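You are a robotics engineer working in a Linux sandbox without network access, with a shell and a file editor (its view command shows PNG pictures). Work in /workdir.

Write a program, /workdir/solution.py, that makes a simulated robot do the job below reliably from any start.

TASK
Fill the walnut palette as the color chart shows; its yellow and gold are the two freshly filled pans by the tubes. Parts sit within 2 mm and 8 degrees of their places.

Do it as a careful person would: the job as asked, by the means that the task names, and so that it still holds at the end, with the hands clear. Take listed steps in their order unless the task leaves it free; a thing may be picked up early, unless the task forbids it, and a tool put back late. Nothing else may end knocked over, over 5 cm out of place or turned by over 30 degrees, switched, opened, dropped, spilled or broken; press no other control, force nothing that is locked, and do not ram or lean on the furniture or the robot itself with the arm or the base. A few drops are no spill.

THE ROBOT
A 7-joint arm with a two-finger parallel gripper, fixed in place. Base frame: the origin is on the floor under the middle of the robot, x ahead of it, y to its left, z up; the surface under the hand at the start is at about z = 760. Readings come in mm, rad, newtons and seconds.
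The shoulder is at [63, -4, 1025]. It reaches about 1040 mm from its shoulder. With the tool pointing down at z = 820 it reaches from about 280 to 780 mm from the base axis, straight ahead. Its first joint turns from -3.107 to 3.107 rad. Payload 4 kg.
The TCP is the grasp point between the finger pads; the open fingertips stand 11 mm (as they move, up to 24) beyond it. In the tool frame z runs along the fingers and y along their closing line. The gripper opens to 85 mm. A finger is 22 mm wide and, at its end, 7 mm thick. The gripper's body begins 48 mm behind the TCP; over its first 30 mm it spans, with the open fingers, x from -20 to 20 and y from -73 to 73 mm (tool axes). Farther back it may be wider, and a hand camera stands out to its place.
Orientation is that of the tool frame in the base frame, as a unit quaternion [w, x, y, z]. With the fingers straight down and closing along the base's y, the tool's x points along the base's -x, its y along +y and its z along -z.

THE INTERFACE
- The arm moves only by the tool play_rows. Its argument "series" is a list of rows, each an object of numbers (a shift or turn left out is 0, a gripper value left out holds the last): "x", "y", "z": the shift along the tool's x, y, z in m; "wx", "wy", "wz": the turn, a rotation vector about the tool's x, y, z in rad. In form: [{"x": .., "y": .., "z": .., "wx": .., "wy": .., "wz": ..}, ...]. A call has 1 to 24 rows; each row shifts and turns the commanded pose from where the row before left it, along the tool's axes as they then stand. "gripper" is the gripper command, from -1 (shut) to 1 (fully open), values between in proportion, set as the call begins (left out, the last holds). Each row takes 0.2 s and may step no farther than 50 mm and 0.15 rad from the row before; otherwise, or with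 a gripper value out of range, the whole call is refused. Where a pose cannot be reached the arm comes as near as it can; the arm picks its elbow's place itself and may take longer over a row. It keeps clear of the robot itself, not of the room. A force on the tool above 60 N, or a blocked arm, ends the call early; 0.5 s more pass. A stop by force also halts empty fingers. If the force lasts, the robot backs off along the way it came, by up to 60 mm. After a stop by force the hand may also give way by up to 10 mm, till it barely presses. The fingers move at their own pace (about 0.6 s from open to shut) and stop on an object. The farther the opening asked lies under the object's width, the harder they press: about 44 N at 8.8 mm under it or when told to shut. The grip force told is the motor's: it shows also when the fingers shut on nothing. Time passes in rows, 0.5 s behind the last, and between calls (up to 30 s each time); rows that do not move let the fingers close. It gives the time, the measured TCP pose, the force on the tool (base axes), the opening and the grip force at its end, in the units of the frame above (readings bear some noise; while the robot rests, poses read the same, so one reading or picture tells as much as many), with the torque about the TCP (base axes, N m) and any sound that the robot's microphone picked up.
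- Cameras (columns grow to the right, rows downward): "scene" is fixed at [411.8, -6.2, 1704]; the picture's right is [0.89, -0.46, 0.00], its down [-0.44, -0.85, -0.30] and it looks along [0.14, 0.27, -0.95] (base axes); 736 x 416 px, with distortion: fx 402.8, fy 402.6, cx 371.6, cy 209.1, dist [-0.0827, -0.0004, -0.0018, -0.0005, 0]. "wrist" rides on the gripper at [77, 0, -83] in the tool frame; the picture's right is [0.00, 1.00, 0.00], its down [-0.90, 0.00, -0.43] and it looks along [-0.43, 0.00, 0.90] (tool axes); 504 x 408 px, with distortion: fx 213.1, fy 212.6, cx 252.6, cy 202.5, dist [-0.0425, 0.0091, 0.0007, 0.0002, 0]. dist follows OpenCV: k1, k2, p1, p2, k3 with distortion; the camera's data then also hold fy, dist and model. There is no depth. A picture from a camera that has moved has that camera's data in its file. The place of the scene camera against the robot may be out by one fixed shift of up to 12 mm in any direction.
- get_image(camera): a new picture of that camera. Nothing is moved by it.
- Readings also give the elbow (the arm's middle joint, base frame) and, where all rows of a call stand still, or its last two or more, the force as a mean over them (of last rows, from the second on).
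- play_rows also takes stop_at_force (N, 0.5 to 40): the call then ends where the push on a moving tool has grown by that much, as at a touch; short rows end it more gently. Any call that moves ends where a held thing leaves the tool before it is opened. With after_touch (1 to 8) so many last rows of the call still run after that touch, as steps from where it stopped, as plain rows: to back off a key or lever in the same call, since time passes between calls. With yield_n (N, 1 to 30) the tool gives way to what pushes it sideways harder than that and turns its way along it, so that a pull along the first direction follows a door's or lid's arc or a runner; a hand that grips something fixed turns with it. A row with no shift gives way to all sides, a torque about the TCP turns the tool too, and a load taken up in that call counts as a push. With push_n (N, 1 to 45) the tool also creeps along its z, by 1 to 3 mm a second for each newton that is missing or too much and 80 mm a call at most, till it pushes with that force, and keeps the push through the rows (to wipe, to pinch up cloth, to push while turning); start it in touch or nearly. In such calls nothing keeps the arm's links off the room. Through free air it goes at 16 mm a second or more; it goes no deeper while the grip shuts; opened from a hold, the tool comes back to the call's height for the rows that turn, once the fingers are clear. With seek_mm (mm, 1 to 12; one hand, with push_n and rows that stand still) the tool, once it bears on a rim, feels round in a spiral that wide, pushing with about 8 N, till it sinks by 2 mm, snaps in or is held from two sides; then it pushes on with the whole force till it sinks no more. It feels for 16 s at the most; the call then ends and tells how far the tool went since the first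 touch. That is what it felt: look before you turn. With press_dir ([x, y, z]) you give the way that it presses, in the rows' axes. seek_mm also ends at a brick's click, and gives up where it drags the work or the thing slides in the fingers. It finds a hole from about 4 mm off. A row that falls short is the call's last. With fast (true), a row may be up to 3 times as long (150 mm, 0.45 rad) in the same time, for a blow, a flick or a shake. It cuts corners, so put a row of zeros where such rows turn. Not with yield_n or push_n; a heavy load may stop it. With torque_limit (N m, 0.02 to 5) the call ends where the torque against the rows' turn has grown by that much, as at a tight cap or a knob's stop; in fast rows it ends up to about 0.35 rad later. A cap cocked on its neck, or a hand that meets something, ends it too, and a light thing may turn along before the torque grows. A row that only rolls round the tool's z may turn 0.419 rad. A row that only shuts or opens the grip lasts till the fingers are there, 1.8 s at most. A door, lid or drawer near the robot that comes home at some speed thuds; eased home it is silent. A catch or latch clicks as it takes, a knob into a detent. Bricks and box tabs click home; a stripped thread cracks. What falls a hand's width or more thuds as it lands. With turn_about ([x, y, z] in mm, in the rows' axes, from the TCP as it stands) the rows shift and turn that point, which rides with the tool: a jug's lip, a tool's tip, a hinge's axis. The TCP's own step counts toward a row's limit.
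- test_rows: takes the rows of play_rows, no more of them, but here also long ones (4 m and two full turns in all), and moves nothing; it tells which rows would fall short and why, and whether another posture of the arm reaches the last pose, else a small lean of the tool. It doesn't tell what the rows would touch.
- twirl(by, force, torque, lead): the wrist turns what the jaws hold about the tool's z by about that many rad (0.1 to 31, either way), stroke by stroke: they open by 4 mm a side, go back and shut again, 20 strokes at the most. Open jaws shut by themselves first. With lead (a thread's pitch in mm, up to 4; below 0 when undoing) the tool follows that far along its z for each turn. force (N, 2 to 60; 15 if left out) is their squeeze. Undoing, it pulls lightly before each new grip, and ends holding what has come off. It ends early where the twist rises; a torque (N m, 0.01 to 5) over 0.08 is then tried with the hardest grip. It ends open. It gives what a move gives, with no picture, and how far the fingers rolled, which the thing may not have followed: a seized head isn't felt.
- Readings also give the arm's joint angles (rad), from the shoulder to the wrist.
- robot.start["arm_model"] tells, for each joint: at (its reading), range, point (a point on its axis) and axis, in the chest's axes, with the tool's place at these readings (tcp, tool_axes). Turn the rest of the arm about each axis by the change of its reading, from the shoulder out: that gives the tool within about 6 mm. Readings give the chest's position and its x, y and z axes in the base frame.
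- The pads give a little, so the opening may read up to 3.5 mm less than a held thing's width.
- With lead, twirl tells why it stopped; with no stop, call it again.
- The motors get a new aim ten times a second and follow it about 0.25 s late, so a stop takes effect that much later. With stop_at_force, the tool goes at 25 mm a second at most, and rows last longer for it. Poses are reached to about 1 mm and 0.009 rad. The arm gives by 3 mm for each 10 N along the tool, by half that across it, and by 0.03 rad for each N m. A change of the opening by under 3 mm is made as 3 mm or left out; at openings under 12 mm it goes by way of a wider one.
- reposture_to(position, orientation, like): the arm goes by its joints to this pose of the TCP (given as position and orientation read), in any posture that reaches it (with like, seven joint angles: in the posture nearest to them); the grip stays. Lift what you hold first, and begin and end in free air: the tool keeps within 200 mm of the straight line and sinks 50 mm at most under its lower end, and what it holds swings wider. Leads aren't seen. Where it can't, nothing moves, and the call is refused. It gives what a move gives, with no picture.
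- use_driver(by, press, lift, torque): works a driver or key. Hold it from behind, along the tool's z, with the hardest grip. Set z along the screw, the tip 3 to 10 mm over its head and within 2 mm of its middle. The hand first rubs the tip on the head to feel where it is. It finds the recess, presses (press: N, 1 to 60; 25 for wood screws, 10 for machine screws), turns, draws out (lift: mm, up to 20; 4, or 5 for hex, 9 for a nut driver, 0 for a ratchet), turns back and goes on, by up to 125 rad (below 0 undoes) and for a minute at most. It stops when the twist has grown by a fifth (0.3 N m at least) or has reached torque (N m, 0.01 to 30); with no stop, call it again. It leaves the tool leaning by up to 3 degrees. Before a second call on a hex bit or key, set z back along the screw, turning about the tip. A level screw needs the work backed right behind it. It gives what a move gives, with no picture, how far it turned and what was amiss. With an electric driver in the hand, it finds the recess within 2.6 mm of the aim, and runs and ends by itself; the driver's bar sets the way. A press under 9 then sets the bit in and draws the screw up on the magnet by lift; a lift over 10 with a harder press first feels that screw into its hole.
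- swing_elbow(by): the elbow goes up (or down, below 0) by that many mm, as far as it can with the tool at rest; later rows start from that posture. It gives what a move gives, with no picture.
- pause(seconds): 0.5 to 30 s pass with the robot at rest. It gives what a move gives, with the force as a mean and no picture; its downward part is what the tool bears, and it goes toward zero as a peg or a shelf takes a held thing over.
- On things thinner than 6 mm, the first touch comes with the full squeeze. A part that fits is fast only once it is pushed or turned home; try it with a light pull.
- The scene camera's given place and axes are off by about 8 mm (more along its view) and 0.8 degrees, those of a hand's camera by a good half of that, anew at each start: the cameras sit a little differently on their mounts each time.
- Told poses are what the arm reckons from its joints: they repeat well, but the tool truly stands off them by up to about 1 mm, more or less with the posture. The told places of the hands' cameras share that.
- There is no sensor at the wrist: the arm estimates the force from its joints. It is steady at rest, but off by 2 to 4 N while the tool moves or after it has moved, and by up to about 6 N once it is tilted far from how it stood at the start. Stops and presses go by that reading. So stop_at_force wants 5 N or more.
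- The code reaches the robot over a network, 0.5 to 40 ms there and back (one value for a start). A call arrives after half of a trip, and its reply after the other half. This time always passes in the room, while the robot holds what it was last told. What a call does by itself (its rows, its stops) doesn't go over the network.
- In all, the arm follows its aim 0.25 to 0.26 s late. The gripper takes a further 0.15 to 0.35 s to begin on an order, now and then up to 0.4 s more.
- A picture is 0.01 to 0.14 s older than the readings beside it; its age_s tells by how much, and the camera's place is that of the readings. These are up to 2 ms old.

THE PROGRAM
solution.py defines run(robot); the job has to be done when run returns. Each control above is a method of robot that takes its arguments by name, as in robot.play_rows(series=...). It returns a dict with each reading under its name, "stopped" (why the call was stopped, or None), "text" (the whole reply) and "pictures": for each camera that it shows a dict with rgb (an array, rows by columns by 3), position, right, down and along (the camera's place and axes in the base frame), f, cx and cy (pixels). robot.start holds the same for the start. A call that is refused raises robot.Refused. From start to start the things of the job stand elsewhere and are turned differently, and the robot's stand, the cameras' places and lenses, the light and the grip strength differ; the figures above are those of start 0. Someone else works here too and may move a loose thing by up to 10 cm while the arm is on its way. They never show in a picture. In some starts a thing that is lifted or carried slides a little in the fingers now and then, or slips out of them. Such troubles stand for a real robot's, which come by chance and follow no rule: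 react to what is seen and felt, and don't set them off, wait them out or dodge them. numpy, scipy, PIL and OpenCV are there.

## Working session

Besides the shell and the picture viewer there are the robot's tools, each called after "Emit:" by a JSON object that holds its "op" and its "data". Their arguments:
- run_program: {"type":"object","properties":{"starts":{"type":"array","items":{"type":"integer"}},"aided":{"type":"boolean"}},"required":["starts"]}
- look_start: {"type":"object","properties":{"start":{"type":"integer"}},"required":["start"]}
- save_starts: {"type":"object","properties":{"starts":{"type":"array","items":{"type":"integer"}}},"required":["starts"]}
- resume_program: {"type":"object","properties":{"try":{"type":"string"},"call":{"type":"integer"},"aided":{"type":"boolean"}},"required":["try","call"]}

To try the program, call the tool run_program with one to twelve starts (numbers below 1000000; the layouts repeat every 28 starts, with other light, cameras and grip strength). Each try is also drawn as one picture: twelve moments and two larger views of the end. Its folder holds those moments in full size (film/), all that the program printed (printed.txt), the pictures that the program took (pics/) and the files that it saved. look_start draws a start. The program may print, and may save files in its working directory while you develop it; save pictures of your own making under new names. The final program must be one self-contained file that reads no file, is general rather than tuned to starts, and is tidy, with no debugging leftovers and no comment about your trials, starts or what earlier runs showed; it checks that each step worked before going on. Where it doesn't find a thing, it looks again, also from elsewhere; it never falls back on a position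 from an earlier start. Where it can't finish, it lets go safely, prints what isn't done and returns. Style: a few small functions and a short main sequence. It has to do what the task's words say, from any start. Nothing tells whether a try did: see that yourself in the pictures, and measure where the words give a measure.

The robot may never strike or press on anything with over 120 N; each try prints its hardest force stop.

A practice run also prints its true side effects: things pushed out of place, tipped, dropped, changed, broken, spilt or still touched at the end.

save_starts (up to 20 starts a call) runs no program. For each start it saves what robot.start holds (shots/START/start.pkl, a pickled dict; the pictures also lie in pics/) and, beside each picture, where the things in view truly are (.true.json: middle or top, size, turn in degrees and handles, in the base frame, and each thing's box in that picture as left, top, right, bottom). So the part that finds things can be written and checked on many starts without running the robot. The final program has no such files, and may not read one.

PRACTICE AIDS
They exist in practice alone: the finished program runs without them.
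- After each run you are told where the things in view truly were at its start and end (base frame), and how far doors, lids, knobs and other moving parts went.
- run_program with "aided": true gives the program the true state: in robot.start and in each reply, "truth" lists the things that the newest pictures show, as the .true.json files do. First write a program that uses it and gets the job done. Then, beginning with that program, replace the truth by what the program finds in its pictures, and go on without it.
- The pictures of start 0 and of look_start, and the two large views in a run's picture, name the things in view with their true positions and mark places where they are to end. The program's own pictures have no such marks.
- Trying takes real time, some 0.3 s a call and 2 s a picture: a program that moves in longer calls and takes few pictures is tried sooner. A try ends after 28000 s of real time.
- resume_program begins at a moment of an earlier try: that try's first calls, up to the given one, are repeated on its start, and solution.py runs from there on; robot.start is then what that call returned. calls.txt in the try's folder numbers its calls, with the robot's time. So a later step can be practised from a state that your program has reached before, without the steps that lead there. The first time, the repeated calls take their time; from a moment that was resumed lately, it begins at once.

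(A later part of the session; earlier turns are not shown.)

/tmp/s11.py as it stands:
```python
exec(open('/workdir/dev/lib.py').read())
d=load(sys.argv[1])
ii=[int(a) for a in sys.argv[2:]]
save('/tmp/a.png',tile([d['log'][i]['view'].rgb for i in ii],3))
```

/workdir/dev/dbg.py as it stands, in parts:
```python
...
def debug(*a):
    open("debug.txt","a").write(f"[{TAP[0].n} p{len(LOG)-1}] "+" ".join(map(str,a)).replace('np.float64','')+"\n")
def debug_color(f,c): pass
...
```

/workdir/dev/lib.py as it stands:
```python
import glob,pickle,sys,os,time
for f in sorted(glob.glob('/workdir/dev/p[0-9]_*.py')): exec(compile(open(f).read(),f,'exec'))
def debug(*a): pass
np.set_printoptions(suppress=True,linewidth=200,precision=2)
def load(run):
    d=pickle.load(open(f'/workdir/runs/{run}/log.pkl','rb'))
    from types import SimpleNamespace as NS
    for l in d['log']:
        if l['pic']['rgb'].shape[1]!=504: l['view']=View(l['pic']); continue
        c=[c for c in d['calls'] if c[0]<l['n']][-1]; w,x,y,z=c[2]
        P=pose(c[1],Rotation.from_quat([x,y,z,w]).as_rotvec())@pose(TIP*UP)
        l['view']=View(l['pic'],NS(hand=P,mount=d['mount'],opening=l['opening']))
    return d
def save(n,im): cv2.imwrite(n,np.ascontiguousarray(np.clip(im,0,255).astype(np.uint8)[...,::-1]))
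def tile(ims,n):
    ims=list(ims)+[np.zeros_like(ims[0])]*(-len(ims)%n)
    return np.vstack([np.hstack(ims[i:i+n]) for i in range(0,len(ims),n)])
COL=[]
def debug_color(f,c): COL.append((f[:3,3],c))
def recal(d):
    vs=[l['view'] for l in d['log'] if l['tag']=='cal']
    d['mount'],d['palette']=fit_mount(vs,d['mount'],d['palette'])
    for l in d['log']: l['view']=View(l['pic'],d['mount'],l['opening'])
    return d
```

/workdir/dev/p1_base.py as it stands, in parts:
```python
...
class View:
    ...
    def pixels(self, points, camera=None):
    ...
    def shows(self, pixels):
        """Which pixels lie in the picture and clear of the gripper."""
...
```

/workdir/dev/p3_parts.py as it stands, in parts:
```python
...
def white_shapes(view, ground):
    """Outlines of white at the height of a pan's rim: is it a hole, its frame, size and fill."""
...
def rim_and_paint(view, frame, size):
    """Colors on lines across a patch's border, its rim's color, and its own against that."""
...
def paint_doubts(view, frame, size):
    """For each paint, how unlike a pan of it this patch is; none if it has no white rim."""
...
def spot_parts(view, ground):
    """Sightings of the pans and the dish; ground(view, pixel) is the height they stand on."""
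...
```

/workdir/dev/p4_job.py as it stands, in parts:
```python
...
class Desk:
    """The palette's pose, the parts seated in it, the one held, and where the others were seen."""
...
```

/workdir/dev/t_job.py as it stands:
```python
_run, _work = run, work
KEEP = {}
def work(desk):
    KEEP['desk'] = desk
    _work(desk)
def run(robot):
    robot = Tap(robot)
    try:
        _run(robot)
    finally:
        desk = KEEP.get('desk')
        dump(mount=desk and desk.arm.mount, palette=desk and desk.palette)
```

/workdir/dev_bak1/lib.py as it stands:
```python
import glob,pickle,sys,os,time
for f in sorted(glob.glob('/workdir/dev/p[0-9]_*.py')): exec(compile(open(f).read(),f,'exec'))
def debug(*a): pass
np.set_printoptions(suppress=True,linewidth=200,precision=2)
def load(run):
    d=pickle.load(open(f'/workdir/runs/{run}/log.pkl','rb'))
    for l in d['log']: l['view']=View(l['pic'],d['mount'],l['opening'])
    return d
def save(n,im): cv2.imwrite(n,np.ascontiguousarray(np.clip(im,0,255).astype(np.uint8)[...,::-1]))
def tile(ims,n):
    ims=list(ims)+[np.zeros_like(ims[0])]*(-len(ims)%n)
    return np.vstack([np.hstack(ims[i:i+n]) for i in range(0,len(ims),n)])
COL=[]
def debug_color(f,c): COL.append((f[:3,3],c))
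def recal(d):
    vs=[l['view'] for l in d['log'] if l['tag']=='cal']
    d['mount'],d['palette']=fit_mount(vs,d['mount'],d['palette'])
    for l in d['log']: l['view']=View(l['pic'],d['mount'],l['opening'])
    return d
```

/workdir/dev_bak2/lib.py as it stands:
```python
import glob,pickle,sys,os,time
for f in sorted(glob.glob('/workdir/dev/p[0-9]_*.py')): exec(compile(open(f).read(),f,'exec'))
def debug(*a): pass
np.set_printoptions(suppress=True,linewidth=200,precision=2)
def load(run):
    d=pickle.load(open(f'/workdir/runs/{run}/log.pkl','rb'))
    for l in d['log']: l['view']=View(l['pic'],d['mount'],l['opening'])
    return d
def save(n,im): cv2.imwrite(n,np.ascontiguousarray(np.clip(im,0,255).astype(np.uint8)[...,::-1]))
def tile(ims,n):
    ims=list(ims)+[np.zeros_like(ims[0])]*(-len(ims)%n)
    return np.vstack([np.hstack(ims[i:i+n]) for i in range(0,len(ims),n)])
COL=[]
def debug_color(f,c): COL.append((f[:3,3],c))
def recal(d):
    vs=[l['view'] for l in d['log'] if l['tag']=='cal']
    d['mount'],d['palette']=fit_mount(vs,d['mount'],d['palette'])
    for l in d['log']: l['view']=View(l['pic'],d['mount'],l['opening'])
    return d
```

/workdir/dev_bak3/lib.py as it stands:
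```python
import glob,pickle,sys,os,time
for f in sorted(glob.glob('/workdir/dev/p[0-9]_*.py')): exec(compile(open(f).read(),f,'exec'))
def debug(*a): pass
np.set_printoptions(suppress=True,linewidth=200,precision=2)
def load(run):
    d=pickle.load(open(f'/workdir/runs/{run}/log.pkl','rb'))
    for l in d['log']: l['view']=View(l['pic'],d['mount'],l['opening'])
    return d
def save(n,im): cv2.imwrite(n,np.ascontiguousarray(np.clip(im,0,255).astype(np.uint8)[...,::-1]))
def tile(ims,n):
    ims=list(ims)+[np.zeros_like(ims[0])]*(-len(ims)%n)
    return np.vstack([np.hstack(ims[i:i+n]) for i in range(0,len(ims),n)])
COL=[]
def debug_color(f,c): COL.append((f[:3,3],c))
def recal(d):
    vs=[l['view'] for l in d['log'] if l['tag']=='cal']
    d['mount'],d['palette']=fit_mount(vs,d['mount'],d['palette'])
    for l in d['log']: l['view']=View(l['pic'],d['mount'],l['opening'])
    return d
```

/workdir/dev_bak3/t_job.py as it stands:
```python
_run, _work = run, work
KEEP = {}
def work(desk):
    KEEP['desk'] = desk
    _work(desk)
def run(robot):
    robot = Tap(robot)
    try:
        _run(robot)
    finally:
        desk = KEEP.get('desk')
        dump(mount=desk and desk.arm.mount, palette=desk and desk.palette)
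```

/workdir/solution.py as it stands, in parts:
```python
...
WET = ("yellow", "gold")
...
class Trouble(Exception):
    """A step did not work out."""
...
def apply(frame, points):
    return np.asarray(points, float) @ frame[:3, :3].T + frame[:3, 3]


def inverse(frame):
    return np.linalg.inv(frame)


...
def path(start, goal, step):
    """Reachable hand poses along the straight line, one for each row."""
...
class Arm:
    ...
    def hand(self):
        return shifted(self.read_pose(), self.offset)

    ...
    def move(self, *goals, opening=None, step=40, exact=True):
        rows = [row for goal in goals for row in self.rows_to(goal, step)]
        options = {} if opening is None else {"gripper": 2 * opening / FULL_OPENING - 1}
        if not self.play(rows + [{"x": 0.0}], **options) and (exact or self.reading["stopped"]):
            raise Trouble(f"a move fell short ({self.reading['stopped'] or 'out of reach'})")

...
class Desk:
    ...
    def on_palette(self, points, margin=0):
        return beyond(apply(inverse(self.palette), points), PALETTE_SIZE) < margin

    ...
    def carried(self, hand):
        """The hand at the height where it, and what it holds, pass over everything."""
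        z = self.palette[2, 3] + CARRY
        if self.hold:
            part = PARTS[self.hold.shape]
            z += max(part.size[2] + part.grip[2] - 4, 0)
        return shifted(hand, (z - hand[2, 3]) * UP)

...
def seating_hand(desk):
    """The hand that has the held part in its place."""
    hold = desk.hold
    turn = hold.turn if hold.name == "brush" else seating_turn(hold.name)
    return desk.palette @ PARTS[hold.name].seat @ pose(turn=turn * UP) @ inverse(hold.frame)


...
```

Emit:
{"op": "run_program", "data": {"starts": [1017,1008,400444,999999,250001,654321,888001,77777], "aided": true}}

```text
start 1017: the program ran to its end; ended at 711 s after 540 calls; force stops 0; side effects: none; picture: runs/035_start1017/film.png
truly, at the start (base frame, mm): arylide yellow deep half pan middle [455.0, 385.0, 765.0], turned 49.0 degrees; quinacridone gold half pan middle [354.0, 504.0, 765.0], turned 115.0 degrees; scarlet half pan middle [515.0, 218.0, 771.0], turned 46.0 degrees; rose half pan middle [211.0, 431.0, 771.0], turned 42.0 degrees; violet half pan middle [605.0, 165.0, 771.0], turned -171.0 degrees; cobalt half pan middle [423.0, 126.0, 771.0], turned 43.0 degrees; olive half pan middle [272.0, 522.0, 768.0], turned -33.0 degrees; slate half pan middle [200.0, 333.0, 771.0], turned 17.0 degrees; lemon whole pan middle [508.0, 69.0, 771.0], turned -111.0 degrees; orange whole pan middle [241.0, 460.0, 771.0], turned -134.0 degrees; crimson whole pan middle [469.0, 173.0, 771.0], turned 48.0 degrees; prussian whole pan middle [140.0, 454.0, 771.0], turned -165.0 degrees; turquoise whole pan middle [455.0, 94.0, 771.0], turned 37.0 degrees; emerald whole pan middle [143.0, 359.0, 771.0], turned -41.0 degrees; chestnut whole pan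 middle [288.0, 444.0, 771.0], turned 36.0 degrees; black whole pan middle [501.0, 141.0, 771.0], turned 54.0 degrees
truly, at the end (base frame, mm): arylide yellow deep half pan middle [334.0, 407.0, 782.0], turned 44.0 degrees; quinacridone gold half pan middle [349.0, 391.0, 782.0], turned 43.0 degrees; scarlet half pan middle [365.0, 376.0, 782.0], turned 44.0 degrees; rose half pan middle [381.0, 360.0, 782.0], turned -135.0 degrees; violet half pan middle [396.0, 345.0, 782.0], turned 44.0 degrees; cobalt half pan middle [411.0, 329.0, 782.0], turned -135.0 degrees; olive half pan middle [427.0, 314.0, 782.0], turned 45.0 degrees; slate half pan middle [443.0, 298.0, 782.0], turned 45.0 degrees; lemon whole pan middle [306.0, 378.0, 782.0], turned -136.0 degrees; orange whole pan middle [321.0, 363.0, 782.0], turned 45.0 degrees; crimson whole pan middle [337.0, 348.0, 782.0], turned 44.0 degrees; prussian whole pan middle [352.0, 332.0, 782.0], turned 44.0 degrees; turquoise whole pan middle [368.0, 316.0, 782.0], turned 44.0 degrees; emerald whole pan middle [384.0, 301.0, 782.0], turned 44.0 degrees; chestnut whole pan middle [399.0, 285.0, 782.0], turned 44.0 degrees; black whole pan middle [415.0, 270.0, 782.0], turned -136.0 degrees
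dish: its outline is not clear
The palette is filled.

start 1008: the program ran to its end; ended at 694 s after 533 calls; force stops 0; side effects: none; picture: runs/035_start1008/film.png
truly, at the start (base frame, mm): arylide yellow deep half pan middle [545.0, 505.0, 765.0], turned 105.0 degrees; quinacridone gold half pan middle [515.0, 465.0, 765.0], turned 61.0 degrees; scarlet half pan middle [700.0, 229.0, 769.0], turned -119.0 degrees; rose half pan middle [335.0, 410.0, 771.0], turned 125.0 degrees; violet half pan middle [742.0, 139.0, 771.0], turned 20.0 degrees; cobalt half pan middle [583.0, 141.0, 771.0], turned 4.0 degrees; olive half pan middle [360.0, 530.0, 771.0], turned 64.0 degrees; slate half pan middle [349.0, 323.0, 771.0], turned 146.0 degrees; lemon whole pan middle [689.0, 83.0, 771.0], turned -77.0 degrees; orange whole pan middle [398.0, 476.0, 771.0], turned 42.0 degrees; crimson whole pan middle [611.0, 173.0, 771.0], turned 48.0 degrees; prussian whole pan middle [307.0, 474.0, 771.0], turned 38.0 degrees; turquoise whole pan middle [596.0, 94.0, 771.0], turned 37.0 degrees; emerald whole pan middle [303.0, 352.0, 771.0], turned -37.0 degrees; chestnut whole pan middle [430.0, 444.0, 771.0], turned 36.0 degrees; black whole pan middle [643.0, 141.0, 771.0], turned 54.0 degrees
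truly, at the end (base frame, mm): arylide yellow deep half pan middle [475.0, 407.0, 782.0], turned 46.0 degrees; quinacridone gold half pan middle [491.0, 391.0, 782.0], turned 46.0 degrees; scarlet half pan middle [507.0, 376.0, 782.0], turned -134.0 degrees; rose half pan middle [523.0, 360.0, 782.0], turned 45.0 degrees; violet half pan middle [537.0, 344.0, 782.0], turned 46.0 degrees; cobalt half pan middle [554.0, 329.0, 782.0], turned 45.0 degrees; olive half pan middle [569.0, 313.0, 782.0], turned -134.0 degrees; slate half pan middle [585.0, 298.0, 782.0], turned -135.0 degrees; lemon whole pan middle [447.0, 379.0, 782.0], turned -134.0 degrees; orange whole pan middle [462.0, 363.0, 782.0], turned -134.0 degrees; crimson whole pan middle [479.0, 347.0, 782.0], turned 46.0 degrees; prussian whole pan middle [494.0, 332.0, 782.0], turned -134.0 degrees; turquoise whole pan middle [509.0, 316.0, 782.0], turned 46.0 degrees; emerald whole pan middle [525.0, 300.0, 782.0], turned 46.0 degrees; chestnut whole pan middle [541.0, 285.0, 782.0], turned 46.0 degrees; black whole pan middle [556.0, 269.0, 782.0], turned -134.0 degrees
rose: a move fell short (stopped in row 11: the held thing left the tool; the commanded pose is now the measured one)
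The palette is filled.

start 400444: the program ran to its end; ended at 657 s after 511 calls; force stops 0; side effects: none; picture: runs/035_start400444/film.png
truly, at the start (base frame, mm): arylide yellow deep half pan middle [541.0, -162.0, 765.0], turned 176.0 degrees; quinacridone gold half pan middle [560.0, -11.0, 765.0], turned 14.0 degrees; scarlet half pan middle [446.0, -310.0, 771.0], turned 66.0 degrees; rose half pan middle [404.0, 55.0, 771.0], turned -3.0 degrees; violet half pan middle [509.0, -415.0, 771.0], turned -142.0 degrees; cobalt half pan middle [287.0, -335.0, 770.0], turned 107.0 degrees; olive half pan middle [468.0, 100.0, 771.0], turned 9.0 degrees; slate half pan middle [323.0, 1.0, 771.0], turned 177.0 degrees; lemon whole pan middle [427.0, -417.0, 771.0], turned -1.0 degrees; orange whole pan middle [468.0, 55.0, 771.0], turned -3.0 degrees; crimson whole pan middle [404.0, -310.0, 771.0], turned 3.0 degrees; prussian whole pan middle [387.0, 119.0, 771.0], turned 117.0 degrees; turquoise whole pan middle [323.0, -384.0, 771.0], turned -50.0 degrees; emerald whole pan middle [316.0, 64.0, 771.0], turned 155.0 degrees; chestnut whole pan middle [491.0, 15.0, 771.0], turned 163.0 degrees; black whole pan middle [404.0, -355.0, 771.0], turned 9.0 degrees
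truly, at the end (base frame, mm): arylide yellow deep half pan middle [474.0, -49.0, 782.0], turned 179.0 degrees; quinacridone gold half pan middle [474.0, -71.0, 782.0], turned 1.0 degrees; scarlet half pan middle [475.0, -93.0, 782.0], turned 0.0 degrees; rose half pan middle [474.0, -115.0, 782.0], turned 180.0 degrees; violet half pan middle [474.0, -137.0, 782.0], turned -180.0 degrees; cobalt half pan middle [474.0, -160.0, 782.0], turned 180.0 degrees; olive half pan middle [474.0, -181.0, 782.0], turned 0.0 degrees; slate half pan middle [474.0, -203.0, 782.0], turned -180.0 degrees; lemon whole pan middle [434.0, -49.0, 782.0], turned 0.0 degrees; orange whole pan middle [434.0, -71.0, 782.0], turned 180.0 degrees; crimson whole pan middle [434.0, -93.0, 782.0], turned 1.0 degrees; prussian whole pan middle [434.0, -115.0, 782.0], turned 0.0 degrees; turquoise whole pan middle [434.0, -137.0, 782.0], turned 1.0 degrees; emerald whole pan middle [433.0, -159.0, 782.0], turned -180.0 degrees; chestnut whole pan middle [434.0, -181.0, 782.0], turned -179.0 degrees; black whole pan middle [434.0, -203.0, 782.0], turned -179.0 degrees
buff: a move fell short (stopped in row 3: the held thing left the tool; the commanded pose is now the measured one)
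The palette is filled.

start 999999: the program ran to its end; ended at 737 s after 560 calls; force stops 0; side effects: none; picture: runs/035_start999999/film.png
truly, at the start (base frame, mm): arylide yellow deep half pan middle [576.0, -66.0, 765.0], turned -100.0 degrees; quinacridone gold half pan middle [533.0, -145.0, 765.0], turned 89.0 degrees; scarlet half pan middle [506.0, -360.0, 769.0], turned -66.0 degrees; rose half pan middle [403.0, 44.0, 771.0], turned 67.0 degrees; violet half pan middle [503.0, -487.0, 770.0], turned 142.0 degrees; cobalt half pan middle [301.0, -335.0, 771.0], turned 37.0 degrees; olive half pan middle [499.0, 88.0, 768.0], turned -178.0 degrees; slate half pan middle [359.0, -53.0, 771.0], turned 59.0 degrees; lemon whole pan middle [404.0, -450.0, 771.0], turned 3.0 degrees; orange whole pan middle [468.0, 5.0, 771.0], turned -3.0 degrees; crimson whole pan middle [404.0, -360.0, 771.0], turned 3.0 degrees; prussian whole pan middle [376.0, 89.0, 769.0], turned 59.0 degrees; turquoise whole pan middle [307.0, -424.0, 771.0], turned -13.0 degrees; emerald whole pan middle [338.0, 5.0, 771.0], turned 6.0 degrees; chestnut whole pan middle [468.0, -40.0, 771.0], turned -9.0 degrees; black whole pan middle [404.0, -405.0, 771.0], turned 9.0 degrees
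truly, at the end (base frame, mm): arylide yellow deep half pan middle [474.0, -99.0, 782.0], turned 180.0 degrees; quinacridone gold half pan middle [474.0, -121.0, 782.0], turned 0.0 degrees; scarlet half pan middle [473.0, -143.0, 782.0], turned -180.0 degrees; rose half pan middle [473.0, -165.0, 782.0], turned 0.0 degrees; violet half pan middle [474.0, -186.0, 782.0], turned -180.0 degrees; cobalt half pan middle [474.0, -209.0, 782.0], turned 180.0 degrees; olive half pan middle [474.0, -231.0, 782.0], turned -180.0 degrees; slate half pan middle [474.0, -253.0, 782.0], turned -180.0 degrees; lemon whole pan middle [433.0, -99.0, 782.0], turned 0.0 degrees; orange whole pan middle [434.0, -121.0, 782.0], turned -180.0 degrees; crimson whole pan middle [433.0, -143.0, 782.0], turned 0.0 degrees; prussian whole pan middle [433.0, -164.0, 782.0], turned -180.0 degrees; turquoise whole pan middle [434.0, -187.0, 782.0], turned 0.0 degrees; emerald whole pan middle [433.0, -208.0, 782.0], turned 180.0 degrees; chestnut whole pan middle [434.0, -231.0, 782.0], turned 0.0 degrees; black whole pan middle [433.0, -252.0, 782.0], turned 179.0 degrees
slate: the fingers did not close on it
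The palette is filled.

start 250001: the program ran to its end; ended at 702 s after 527 calls; force stops 0; side effects: none; picture: runs/035_start250001/film.png
truly, at the start (base frame, mm): arylide yellow deep half pan middle [517.0, 408.0, 765.0], turned 132.0 degrees; quinacridone gold half pan middle [533.0, 367.0, 765.0], turned 95.0 degrees; scarlet half pan middle [640.0, 145.0, 771.0], turned -164.0 degrees; rose half pan middle [353.0, 360.0, 771.0], turned 42.0 degrees; violet half pan middle [720.0, 84.0, 771.0], turned 43.0 degrees; cobalt half pan middle [581.0, 77.0, 771.0], turned 135.0 degrees; olive half pan middle [366.0, 437.0, 771.0], turned 54.0 degrees; slate half pan middle [366.0, 297.0, 771.0], turned 105.0 degrees; lemon whole pan middle [718.0, 26.0, 769.0], turned -85.0 degrees; orange whole pan middle [398.0, 405.0, 771.0], turned 42.0 degrees; crimson whole pan middle [611.0, 102.0, 771.0], turned 48.0 degrees; prussian whole pan middle [321.0, 392.0, 771.0], turned 38.0 degrees; turquoise whole pan middle [552.0, 2.0, 771.0], turned 93.0 degrees; emerald whole pan middle [277.0, 273.0, 770.0], turned 43.0 degrees; chestnut whole pan middle [430.0, 374.0, 771.0], turned 36.0 degrees; black whole pan middle [643.0, 70.0, 771.0], turned 54.0 degrees
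truly, at the end (base frame, mm): arylide yellow deep half pan middle [475.0, 336.0, 782.0], turned 45.0 degrees; quinacridone gold half pan middle [491.0, 320.0, 782.0], turned 44.0 degrees; scarlet half pan middle [507.0, 306.0, 782.0], turned -136.0 degrees; rose half pan middle [523.0, 289.0, 782.0], turned -135.0 degrees; violet half pan middle [538.0, 274.0, 782.0], turned 44.0 degrees; cobalt half pan middle [554.0, 259.0, 782.0], turned -135.0 degrees; olive half pan middle [570.0, 243.0, 782.0], turned 45.0 degrees; slate half pan middle [584.0, 227.0, 782.0], turned -136.0 degrees; lemon whole pan middle [448.0, 308.0, 782.0], turned -136.0 degrees; orange whole pan middle [463.0, 293.0, 782.0], turned -136.0 degrees; crimson whole pan middle [478.0, 277.0, 782.0], turned 44.0 degrees; prussian whole pan middle [494.0, 261.0, 782.0], turned 44.0 degrees; turquoise whole pan middle [510.0, 245.0, 782.0], turned 44.0 degrees; emerald whole pan middle [525.0, 230.0, 782.0], turned 44.0 degrees; chestnut whole pan middle [541.0, 215.0, 782.0], turned 44.0 degrees; black whole pan middle [556.0, 199.0, 782.0], turned -136.0 degrees
truly, parts that move: palette tin lid turns from 0 (shut) to 182 (open) degrees: 182 at the start, 182 to 182 on the way, 182 at the end
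The palette is filled.

start 654321: the program ran to its end; ended at 692 s after 523 calls; force stops 0; side effects: none; picture: runs/035_start654321/film.png
truly, at the start (base frame, mm): arylide yellow deep half pan middle [517.0, 408.0, 765.0], turned 132.0 degrees; quinacridone gold half pan middle [533.0, 367.0, 765.0], turned 95.0 degrees; scarlet half pan middle [640.0, 145.0, 771.0], turned -164.0 degrees; rose half pan middle [353.0, 360.0, 771.0], turned 42.0 degrees; violet half pan middle [720.0, 83.0, 771.0], turned 43.0 degrees; cobalt half pan middle [581.0, 76.0, 771.0], turned 135.0 degrees; olive half pan middle [366.0, 437.0, 771.0], turned 54.0 degrees; slate half pan middle [366.0, 297.0, 771.0], turned 105.0 degrees; lemon whole pan middle [718.0, 26.0, 769.0], turned -85.0 degrees; orange whole pan middle [398.0, 405.0, 771.0], turned 42.0 degrees; crimson whole pan middle [611.0, 102.0, 771.0], turned 48.0 degrees; prussian whole pan middle [321.0, 392.0, 771.0], turned 38.0 degrees; turquoise whole pan middle [552.0, 2.0, 771.0], turned 93.0 degrees; emerald whole pan middle [277.0, 272.0, 770.0], turned 43.0 degrees; chestnut whole pan middle [430.0, 373.0, 771.0], turned 36.0 degrees; black whole pan middle [643.0, 70.0, 771.0], turned 54.0 degrees
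truly, at the end (base frame, mm): arylide yellow deep half pan middle [476.0, 336.0, 782.0], turned 45.0 degrees; quinacridone gold half pan middle [492.0, 321.0, 782.0], turned 44.0 degrees; scarlet half pan middle [507.0, 305.0, 782.0], turned -136.0 degrees; rose half pan middle [522.0, 290.0, 782.0], turned -135.0 degrees; violet half pan middle [537.0, 274.0, 782.0], turned 46.0 degrees; cobalt half pan middle [553.0, 258.0, 782.0], turned -135.0 degrees; olive half pan middle [569.0, 242.0, 782.0], turned 45.0 degrees; slate half pan middle [584.0, 227.0, 782.0], turned -136.0 degrees; lemon whole pan middle [447.0, 307.0, 782.0], turned -135.0 degrees; orange whole pan middle [463.0, 292.0, 782.0], turned -135.0 degrees; crimson whole pan middle [478.0, 276.0, 782.0], turned 45.0 degrees; prussian whole pan middle [494.0, 261.0, 782.0], turned -136.0 degrees; turquoise whole pan middle [509.0, 245.0, 782.0], turned 44.0 degrees; emerald whole pan middle [525.0, 230.0, 782.0], turned 44.0 degrees; chestnut whole pan middle [541.0, 214.0, 782.0], turned 44.0 degrees; black whole pan middle [557.0, 199.0, 782.0], turned -136.0 degrees
The palette is filled.

start 888001: the program ran to its end; ended at 1255 s after 963 calls; force stops 0; side effects: none; picture: runs/035_start888001/film.png
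truly, at the start (base frame, mm): arylide yellow deep half pan middle [455.0, 385.0, 765.0], turned 49.0 degrees; quinacridone gold half pan middle [354.0, 504.0, 765.0], turned 115.0 degrees; scarlet half pan middle [515.0, 218.0, 771.0], turned 46.0 degrees; rose half pan middle [211.0, 431.0, 771.0], turned 42.0 degrees; violet half pan middle [605.0, 165.0, 771.0], turned -171.0 degrees; cobalt half pan middle [423.0, 126.0, 771.0], turned 43.0 degrees; olive half pan middle [272.0, 522.0, 768.0], turned -33.0 degrees; slate half pan middle [200.0, 333.0, 771.0], turned 17.0 degrees; lemon whole pan middle [508.0, 69.0, 771.0], turned -111.0 degrees; orange whole pan middle [241.0, 460.0, 771.0], turned -134.0 degrees; crimson whole pan middle [470.0, 173.0, 771.0], turned 48.0 degrees; prussian whole pan middle [140.0, 454.0, 771.0], turned -165.0 degrees; turquoise whole pan middle [455.0, 94.0, 771.0], turned 37.0 degrees; emerald whole pan middle [144.0, 359.0, 771.0], turned -41.0 degrees; chestnut whole pan middle [288.0, 444.0, 771.0], turned 36.0 degrees; black whole pan middle [501.0, 141.0, 771.0], turned 54.0 degrees
truly, at the end (base frame, mm): arylide yellow deep half pan middle [334.0, 406.0, 782.0], turned 45.0 degrees; quinacridone gold half pan middle [350.0, 391.0, 782.0], turned 45.0 degrees; scarlet half pan middle [366.0, 375.0, 782.0], turned 45.0 degrees; rose half pan middle [382.0, 360.0, 782.0], turned -135.0 degrees; violet half pan middle [397.0, 344.0, 782.0], turned 45.0 degrees; cobalt half pan middle [412.0, 329.0, 782.0], turned -135.0 degrees; olive half pan middle [428.0, 313.0, 782.0], turned 45.0 degrees; slate half pan middle [444.0, 297.0, 782.0], turned 45.0 degrees; lemon whole pan middle [306.0, 379.0, 782.0], turned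 -135.0 degrees; orange whole pan middle [321.0, 363.0, 782.0], turned 45.0 degrees; crimson whole pan middle [337.0, 347.0, 782.0], turned 45.0 degrees; prussian whole pan middle [352.0, 332.0, 782.0], turned 45.0 degrees; turquoise whole pan middle [369.0, 316.0, 782.0], turned 44.0 degrees; emerald whole pan middle [385.0, 300.0, 782.0], turned 44.0 degrees; chestnut whole pan middle [399.0, 285.0, 782.0], turned 45.0 degrees; black whole pan middle [415.0, 269.0, 782.0], turned -135.0 degrees
buff: a move fell short (stopped in row 8: the held thing left the tool; the commanded pose is now the measured one)
buff: it is not to be seen
olive: a move fell short (stopped in row 10: the held thing left the tool; the commanded pose is now the measured one)
crimson: a move fell short (stopped in row 8: the held thing left the tool; the commanded pose is now the measured one)
brush: it does not go into its place
brush: it is not seen in its place
brush: it is not seen in its place
brush: it does not go into its place
brush: its outline is not clear
brush: its outline is not clear
brush: the fingers did not close on it
brush: its outline is not clear
The palette is filled.

start 77777: the program ran to its end; ended at 693 s after 502 calls; force stops 0; side effects: none; picture: runs/035_start77777/film.png
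truly, at the start (base frame, mm): arylide yellow deep half pan middle [492.0, 338.0, 765.0], turned 41.0 degrees; quinacridone gold half pan middle [540.0, 310.0, 765.0], turned -162.0 degrees; scarlet half pan middle [656.0, 76.0, 771.0], turned 46.0 degrees; rose half pan middle [353.0, 289.0, 771.0], turned 42.0 degrees; violet half pan middle [758.0, 1.0, 769.0], turned 159.0 degrees; cobalt half pan middle [566.0, -27.0, 771.0], turned -30.0 degrees; olive half pan middle [382.0, 380.0, 771.0], turned 84.0 degrees; slate half pan middle [305.0, 165.0, 768.0], turned -146.0 degrees; lemon whole pan middle [655.0, -74.0, 771.0], turned -102.0 degrees; orange whole pan middle [398.0, 334.0, 771.0], turned 42.0 degrees; crimson whole pan middle [611.0, 31.0, 771.0], turned 48.0 degrees; prussian whole pan middle [294.0, 287.0, 771.0], turned 24.0 degrees; turquoise whole pan middle [596.0, -47.0, 771.0], turned 37.0 degrees; emerald whole pan middle [275.0, 237.0, 771.0], turned -77.0 degrees; chestnut whole pan middle [430.0, 303.0, 771.0], turned 36.0 degrees; black whole pan middle [643.0, -1.0, 771.0], turned 54.0 degrees
truly, at the end (base frame, mm): arylide yellow deep half pan middle [475.0, 265.0, 782.0], turned 46.0 degrees; quinacridone gold half pan middle [491.0, 250.0, 782.0], turned 45.0 degrees; scarlet half pan middle [507.0, 234.0, 782.0], turned 45.0 degrees; rose half pan middle [522.0, 218.0, 782.0], turned -135.0 degrees; violet half pan middle [538.0, 203.0, 782.0], turned -134.0 degrees; cobalt half pan middle [553.0, 188.0, 782.0], turned 45.0 degrees; olive half pan middle [569.0, 171.0, 782.0], turned -135.0 degrees; slate half pan middle [584.0, 156.0, 782.0], turned 45.0 degrees; lemon whole pan middle [447.0, 237.0, 782.0], turned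 -134.0 degrees; orange whole pan middle [462.0, 221.0, 782.0], turned -134.0 degrees; crimson whole pan middle [479.0, 205.0, 782.0], turned 46.0 degrees; prussian whole pan middle [494.0, 190.0, 782.0], turned 46.0 degrees; turquoise whole pan middle [509.0, 174.0, 782.0], turned 46.0 degrees; emerald whole pan middle [525.0, 158.0, 782.0], turned 46.0 degrees; chestnut whole pan middle [541.0, 143.0, 782.0], turned 46.0 degrees; black whole pan middle [557.0, 128.0, 782.0], turned -134.0 degrees
The palette is filled.
```

```bash
cd /workdir; cp final_v1.py solution.py; grep -v "seated \|follow\|\] brush [0-9-]" runs/035_start888001/debug.txt | grep -n "buff\|brush\|Fallen\|face\|spare\|down\|touched" | cut -c1-150 | head -70
```

```text
11:[62 p20] sight buff ('buff', (1.0), array([ 1., -0.]))
12:[64 p21] measure buff [243.  399.1 775.8] 6.8 1.0 48
13:[64 p21] grip buff 0.0 [-0. -0. -6.] True 3 0
16:[71 p21] TROUBLE buff a move fell short (stopped in row 8: the held thing left the tool; the commanded pose is now the measured one)
17:[87 p27] sight buff None
30:[167 p57] spare 28.0 185.0 10.0
31:[170 p57] down [516.9 185.3 770.2] [ 0.4  0.7  0.   1.7 -0.   0.7  0.4]
124:[497 p126] sight brush ('brush', (1.0), array([0., 0.]))
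125:[501 p128] measure brush [282.1 245.6 782. ] 2.0 1.0 84
126:[501 p128] grip brush 3.1 [12.   0.  -7.5] True 3 0
128:[509 p129] drift brush -0.0 0.0 0 true []
129:[513 p129] insert brush [-0.1  0.2 -2.5] 5.9 [-2.  0.  5.]
130:[516 p130] drift brush -0.0 0.0 0 true []
131:[520 p130] insert brush [ 0.   0.4 -2.7] 6.1 [-0.  1.  6.]
132:[521 p130] TROUBLE brush it does not go into its place
133:[525 p131] spare 34.762794 -221.0 0.0
134:[528 p131] down [223.7 465.2 769.3] [ 1.2  0.8 -0.1  1.6  0.1  0.8 -0.5]
135:[543 p137] sight brush ('brush', 0.0, array([0., 0.]))
136:[547 p139] measure brush [214.  456.2 774.2] 2.5 0.88 88
137:[547 p139] grip brush 3.1 [12.  -0.  -7.5] True 1 0
139:[555 p140] drift brush 0.0 0.0 0 true []
140:[559 p140] insert brush [ 0.1  0.1 -1.3] 5.0 [0. 0. 2.]
141:[564 p141] TROUBLE brush it is not seen in its place
142:[580 p147] sight brush ('brush', 0.0, array([0., 0.]))
143:[584 p149] measure brush [334.3 288.1 791.2] 2.6 0.95 84
144:[584 p149] grip brush 3.1 [12.  -0.  -7.5] True 3 0
146:[592 p150] drift brush 0.55 1.0 4 true []
147:[596 p150] insert brush [-0.1 -0.1 -0.9] 5.3 [ 0. -0.  6.]
148:[601 p151] TROUBLE brush it is not seen in its place
149:[617 p157] sight brush ('brush', 0.0, array([0., 0.]))
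150:[621 p159] measure brush [335.7 287.8 791.1] 2.2 0.96 84
151:[621 p159] grip brush 3.1 [12.  -0.  -7.5] True 3 0
153:[629 p160] drift brush 1.45 1.0 4 true []
154:[633 p160] insert brush [ 0.3 -0.3 -1.8] 5.7 [0. 1. 6.]
155:[636 p161] drift brush 1.0 1.0 4 true []
156:[640 p161] insert brush [ 0.   0.4 -1.8] 5.7 [ 0. -3.  5.]
157:[641 p161] TROUBLE brush it does not go into its place
158:[645 p162] spare 35.172092 -220.0 5.0
159:[648 p162] down [228.4 467.7 768.8] [ 1.2  0.7 -0.1  1.7  0.2  0.7 -0.6]
164:[673 p170] spare 60.0 190.0 -41.0
165:[676 p170] down [484.4 144.7 772.8] [ 0.3  0.8 -0.1  1.5  0.2  1.1  0.2]
172:[723 p186] sight buff ('buff', (2.8), array([ 2., -1.]))
173:[725 p187] measure buff [385.  249.9 788.1] 14.1 0.83 48
174:[725 p187] grip buff 4.7 [-0. -0. -6.] False 13 2
176:[733 p188] spare 61.0 190.0 -20.0
177:[736 p188] down [498.8 159.7 772.4] [ 0.   0.6 -0.3  2.   0.3  0.3  0.2]
178:[741 p189] sight buff ('buff', (2.4), array([2., 4.]))
179:[743 p190] measure buff [501.4 163.8 776.2] 4.8 1.0 48
180:[743 p190] grip buff 3.1 [-0.  0. -6.] True 2 0
182:[752 p191] drift buff -0.54 0.6 5 true []
183:[755 p191] insert buff [0.  0.1 0.2] 0.7 [ 2.  2. -2.]
184:[762 p193] sight brush ('brush', (0.9), array([0., 0.]))
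185:[766 p195] measure brush [225.4 464.4 778.7] 3.8 0.69 84
186:[766 p195] TROUBLE brush its outline is not clear
187:[782 p201] sight brush ('brush', (2.2), array([0., 0.]))
188:[786 p203] measure brush [549.4 237.2 770.1] 1.2 0.61 96
189:[786 p203] TROUBLE brush its outline is not clear
190:[824 p220] sight brush ('brush', (1.0), array([0., 0.]))
191:[828 p222] measure brush [224.2 463.4 778.2] 2.7 0.76 84
192:[828 p222] grip brush 3.1 [12.  -0.  -7.5] True 1 0
195:[833 p222] TROUBLE brush the fingers did not close on it
196:[849 p228] sight brush ('brush', 0.0, array([0., 0.]))
197:[853 p230] measure brush [231.9 460.8 786.9] 0.9 0.5 84
198:[853 p230] TROUBLE brush its outline is not clear
199:[891 p247] sight brush ('brush', (0.9), array([0., 0.]))
200:[895 p249] measure brush [225.4 453.  775. ] 2.1 0.85 88
201:[895 p249] grip brush 3.1 [12.   0.  -7.5] True 1 0
203:[903 p250] drift brush -0.0 0.0 0 true []
204:[906 p250] insert brush [ 0.  -0.1  0.1] 3.9 [2. 2. 3.]
```

```bash
cd /workdir; python3 /tmp/s11.py 035_start888001 27 129 147 186 193 247
```

```text
(no output)
```

View /tmp/a.png

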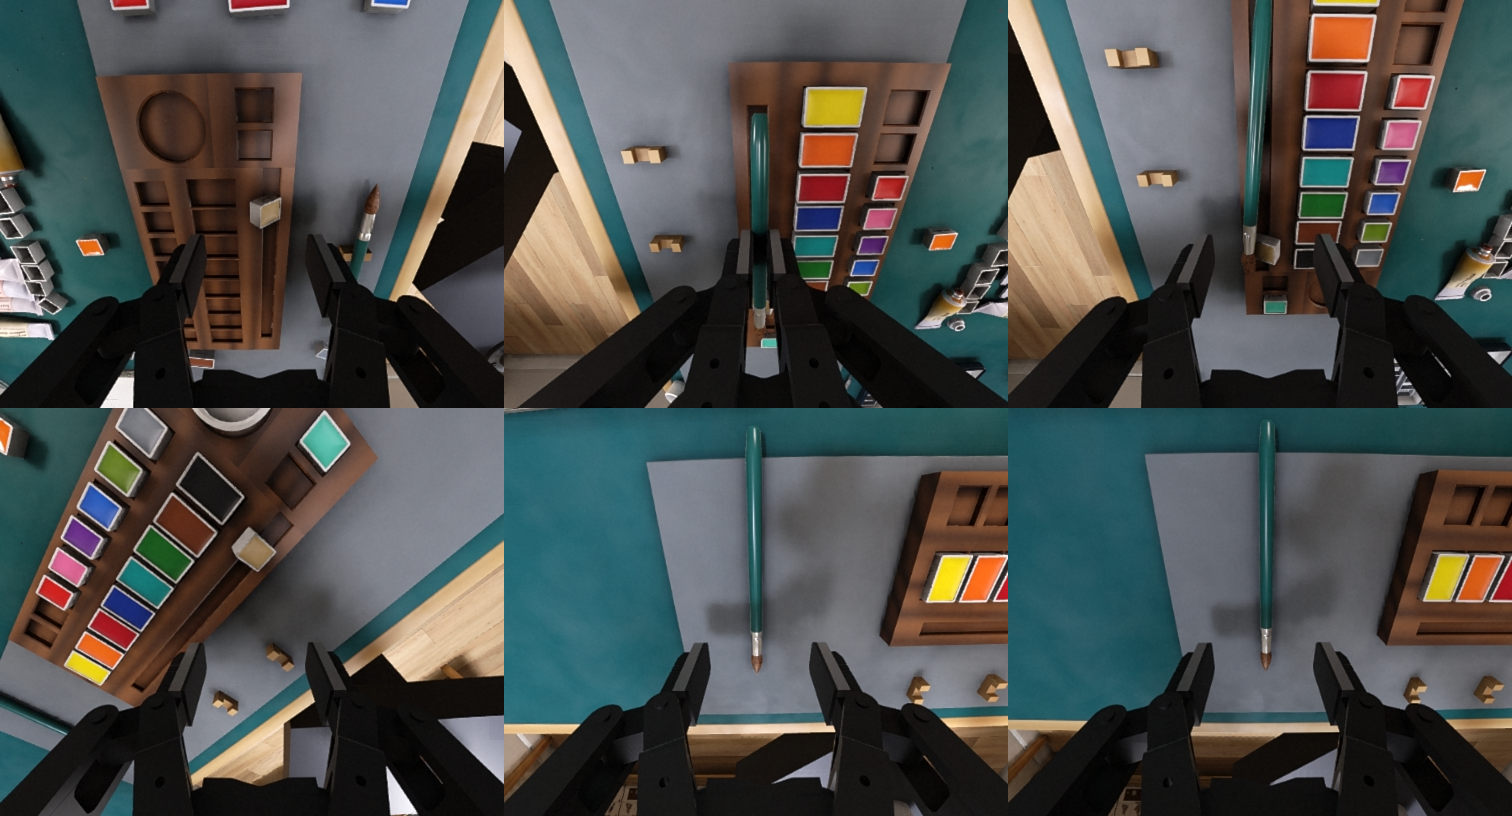

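```bash
cd /workdir; cat > /tmp/b1.py <<'E'
exec(open('/workdir/dev/lib.py').read())
d=load('035_start888001'); desk=Desk(None,d['palette']); P=np.array([385,250,790.])
ims=[]
for i in list(range(22,50))+[186]:
    v=d['log'][i]['view']; px=v.pixels(P)
    if not v.shows(px[None]+[[0,25],[0,-25],[25,0],[-25,0]]).all(): continue
    c=cv2.getRectSubPix(v.rgb,(60,60),tuple(map(float,px))); c=cv2.resize(c,None,fx=4,fy=4,interpolation=cv2.INTER_CUBIC); cv2.putText(c,str(i),(2,16),0,.6,(255,255,255),2); ims.append(c)
    hs=[(h,s.round(1).tolist(),round(f,2)) for h,fr,s,f in white_shapes(v,desk.ground) if np.linalg.norm(fr[:2,3]-P[:2])<14]
    print(i,[(s.name,round(s.doubt,1)) for s in spot_parts(v,desk.ground) if np.linalg.norm(s.frame[:2,3]-P[:2])<14][:3],'holes',[h[1:] for h in hs if h[0]][:4],'solid',[h[1:] for h in hs if not h[0]][::4][:4])
    for h,fr,s,f in white_shapes(v,desk.ground):
        if h and np.linalg.norm(fr[:2,3]-P[:2])<14:
            dd=paint_doubts(v,fr,s); col,rim,pa=rim_and_paint(v,fr,s); print('    ',rim.round(),np.median(pa,axis=(0,1)),sorted((round(b,1),a) for a,b in dd.items())[:2]); break
save('/tmp/a.png',tile(ims[:12],6))
E
python3 /tmp/b1.py | sed 's/np.float64//g' | cut -c1-260
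```

```text
22 [(Fallen(pan=(16.0, 19.0, 10.0), posture='face'), (8.1)), (Fallen(pan=(16.0, 19.0, 10.0), posture='face'), (8.6)), (Fallen(pan=(16.0, 19.0, 10.0), posture='face'), (8.8))] holes [([6.0, 10.8], (0.77))] solid [([7.1, 8.8], (0.66)), ([14.9, 17.4], (0.62)), ([
     [174. 164. 158.] [0.99 0.98 0.98] [((7.6), 'slate'), ((8.8), 'buff')]
25 [(Fallen(pan=(16.0, 19.0, 10.0), posture='face'), (5.5)), (Fallen(pan=(16.0, 19.0, 10.0), posture='face'), (5.8)), (Fallen(pan=(16.0, 19.0, 10.0), posture='face'), (5.8))] holes [([7.9, 28.9], (0.57)), ([7.2, 25.1], (0.62)), ([6.9, 7.7], (0.76)), ([8.1, 11.
     [78. 53. 45.] [0.74 0.66 0.49] []
27 [] holes [([2.5, 11.8], (0.74)), ([8.3, 13.0], (0.64)), ([5.7, 10.1], (0.66)), ([12.9, 16.8], (0.62))] solid [([10.6, 20.5], (0.23)), ([19.9, 21.9], (0.6)), ([19.7, 22.9], (0.69)), ([20.2, 23.2], (0.71))]
     [137. 122. 105.] [0.91 0.87 0.78] [((7.2), 'buff'), ((9.5), 'rose')]
28 [(Fallen(pan=(16.0, 19.0, 10.0), posture='face'), (6.5)), (Fallen(pan=(16.0, 19.0, 10.0), posture='face'), (7.2)), (Fallen(pan=(16.0, 19.0, 10.0), posture='face'), (8.1))] holes [([4.3, 10.2], (0.81)), ([10.9, 15.8], (0.48)), ([10.4, 15.1], (0.42)), ([10.4,
     [183. 161. 137.] [0.99 0.92 0.74] [((6.0), 'buff'), ((9.0), 'olive')]
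33 [] holes [([6.3, 15.5], (0.72)), ([5.7, 12.9], (0.76)), ([5.1, 11.3], (0.76)), ([11.7, 16.9], (0.43))] solid [([9.3, 17.3], (0.69)), ([17.0, 19.0], (0.5)), ([17.7, 19.8], (0.65)), ([18.3, 20.5], (0.82))]
     [115.  87.  90.] [0.79 0.68 0.47] []
38 [('buff', (3.4))] holes [([6.3, 15.1], (0.71)), ([7.7, 9.7], (0.76)), ([10.0, 13.4], (0.78))] solid [([6.8, 13.8], (0.82)), ([11.0, 16.2], (0.66)), ([17.6, 19.0], (0.57)), ([18.6, 19.9], (0.87))]
     [88. 61. 53.] [0.79 0.73 0.61] []
39 [(Fallen(pan=(16.0, 19.0, 10.0), posture='face'), (7.1)), (Fallen(pan=(16.0, 19.0, 10.0), posture='face'), (8.4)), (Fallen(pan=(16.0, 19.0, 10.0), posture='face'), (9.1))] holes [([8.4, 18.2], (0.48)), ([6.3, 11.5], (0.75)), ([4.8, 9.8], (0.74)), ([6.7, 14.
     [82. 49. 33.] [0.69 0.67 0.64] []
44 [] holes [([6.6, 15.2], (0.6)), ([11.3, 16.2], (0.37)), ([5.9, 11.2], (0.73)), ([7.0, 14.4], (0.79))] solid [([8.1, 15.8], (0.77)), ([10.2, 17.3], (0.78)), ([17.6, 18.6], (0.59)), ([18.3, 19.7], (0.84))]
     [72. 45. 37.] [0.82 0.78 0.62] []
47 [] holes [] solid [([13.5, 13.7], (0.8)), ([14.8, 16.7], (0.83)), ([15.8, 17.9], (0.84)), ([17.0, 18.7], (0.83))]
49 [(Fallen(pan=(16.0, 19.0, 10.0), posture='face'), (8.3)), (Fallen(pan=(16.0, 19.0, 10.0), posture='face'), (8.4)), (Fallen(pan=(16.0, 19.0, 10.0), posture='face'), (8.9))] holes [([9.1, 10.6], (0.76)), ([11.9, 13.6], (0.78)), ([9.8, 12.6], (0.77))] solid [(
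     [165. 141. 118.] [0.99 0.93 0.75] []
186 [('buff', (2.8))] holes [([13.5, 13.7], (0.44)), ([2.6, 9.0], (0.61)), ([6.3, 13.4], (0.55)), ([3.4, 12.8], (0.68))] solid [([4.3, 12.8], (0.56)), ([13.0, 23.6], (0.26)), ([16.9, 20.8], (0.36)), ([17.2, 21.2], (0.91))]
     [155. 145. 138.] [0.96 0.84 0.63] [((3.4), 'buff'), ((6.4), 'olive')]
```

View /tmp/a.png

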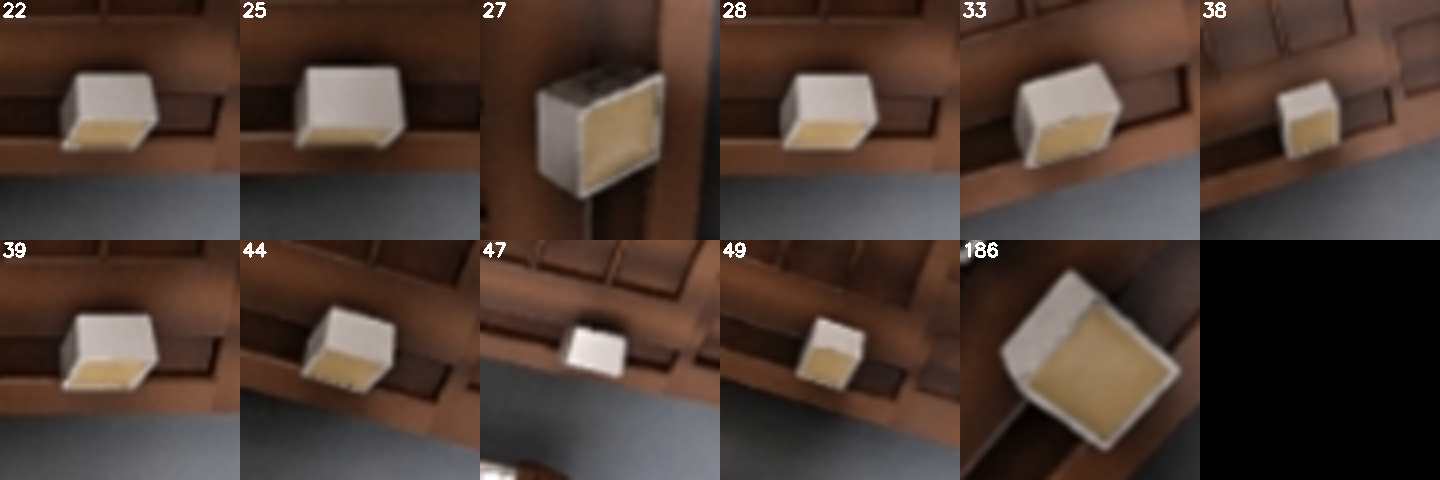

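```bash
cd /workdir/dev; cat > t_drop.py <<'E'

_insert = insert
DROPPED = set(); RNG = [None]
def insert(desk):
    arm, name = desk.arm, desk.hold.name
    if RNG[0] is None: RNG[0] = np.random.default_rng(int(abs(desk.palette[0,3])*1000))
    rng = RNG[0]
    if name not in DROPPED:
        DROPPED.add(name)
        if rng.random() < 0.5:
            hands = path(arm.hand, desk.carried(seating_hand(desk)), 5)
            ks = [k for k, h in enumerate(hands) if desk.on_palette(h[:3, 3], 15)]
            k = rng.choice(ks)
            arm.move(hands[max(k - 6, 0)])
            try: arm.move(hands[min(k + 6, len(hands) - 1)], opening=arm.opening + 4.5, step=15 if name in WET else 35)
            except Trouble: pass
            debug("DROP", name, apply(inverse(desk.palette), arm.hand[:3, 3]).round())
            raise Trouble("DROP")
    _insert(desk)
import builtins
def print(*a):
    if 'DROP' not in str(a): builtins.print(*[str(x)[:60] for x in a])
E
cat > build_drop.sh <<'E'
cd /workdir/dev; cat p[0-9]_*.py dbg.py t_job.py t_drop.py > ../solution.py; python3 -c "import ast;ast.parse(open('../solution.py').read())"
E
tail -c 50 t_job.py | od -c | tail -3; sh build_drop.sh; cd ..; grep -B4 -A1 TROUBLE runs/035_start1017/debug.txt runs/035_start999999/debug.txt -h | cut -c1-130; grep -h "measure dish" runs/03[025]*/debug.txt | awk '{print $(NF-2),$(NF-1)}' | sort -n | tail -8
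```

```text
0000040   a   n   d       d   e   s   k   .   p   a   l   e   t   t   e
0000060   )  \n
0000062
[411 p88] follow [378.7 308. ] -44.97 0.81
[411 p88] seated brush [ 0.3 -0.2 -0. ] 1.0 32
[413 p89] sight dish ('dish', (3.2), array([-1., -0.]))
[415 p90] measure dish [455.7  18.9 778.8] 31.2 0.7 80
[415 p90] TROUBLE dish its outline is not clear
[421 p91] follow [378.1 308.4] -44.91 0.96
--
[83 p25] measure slate [358.7 -53.6 777.4] 11.7 0.85 48
[83 p25] grip slate 3.1 [ 0.  0. -6.] False 13 3
[84 p25]   MOVED slate half pan [415. -29. 771.] [430. -22. 771.] 0
[88 p25] held [ 1.5 -0.  -5.7] 9.0
[88 p25] TROUBLE slate the fingers did not close on it
[94 p26] follow [ 435.4 -200. ] -90.05 0.89
13.3 0.92
17.0 1.0
17.1 1.0
17.5 1.0
31.2 0.7
31.6 0.69
32.0 0.57
32.5 0.69
```

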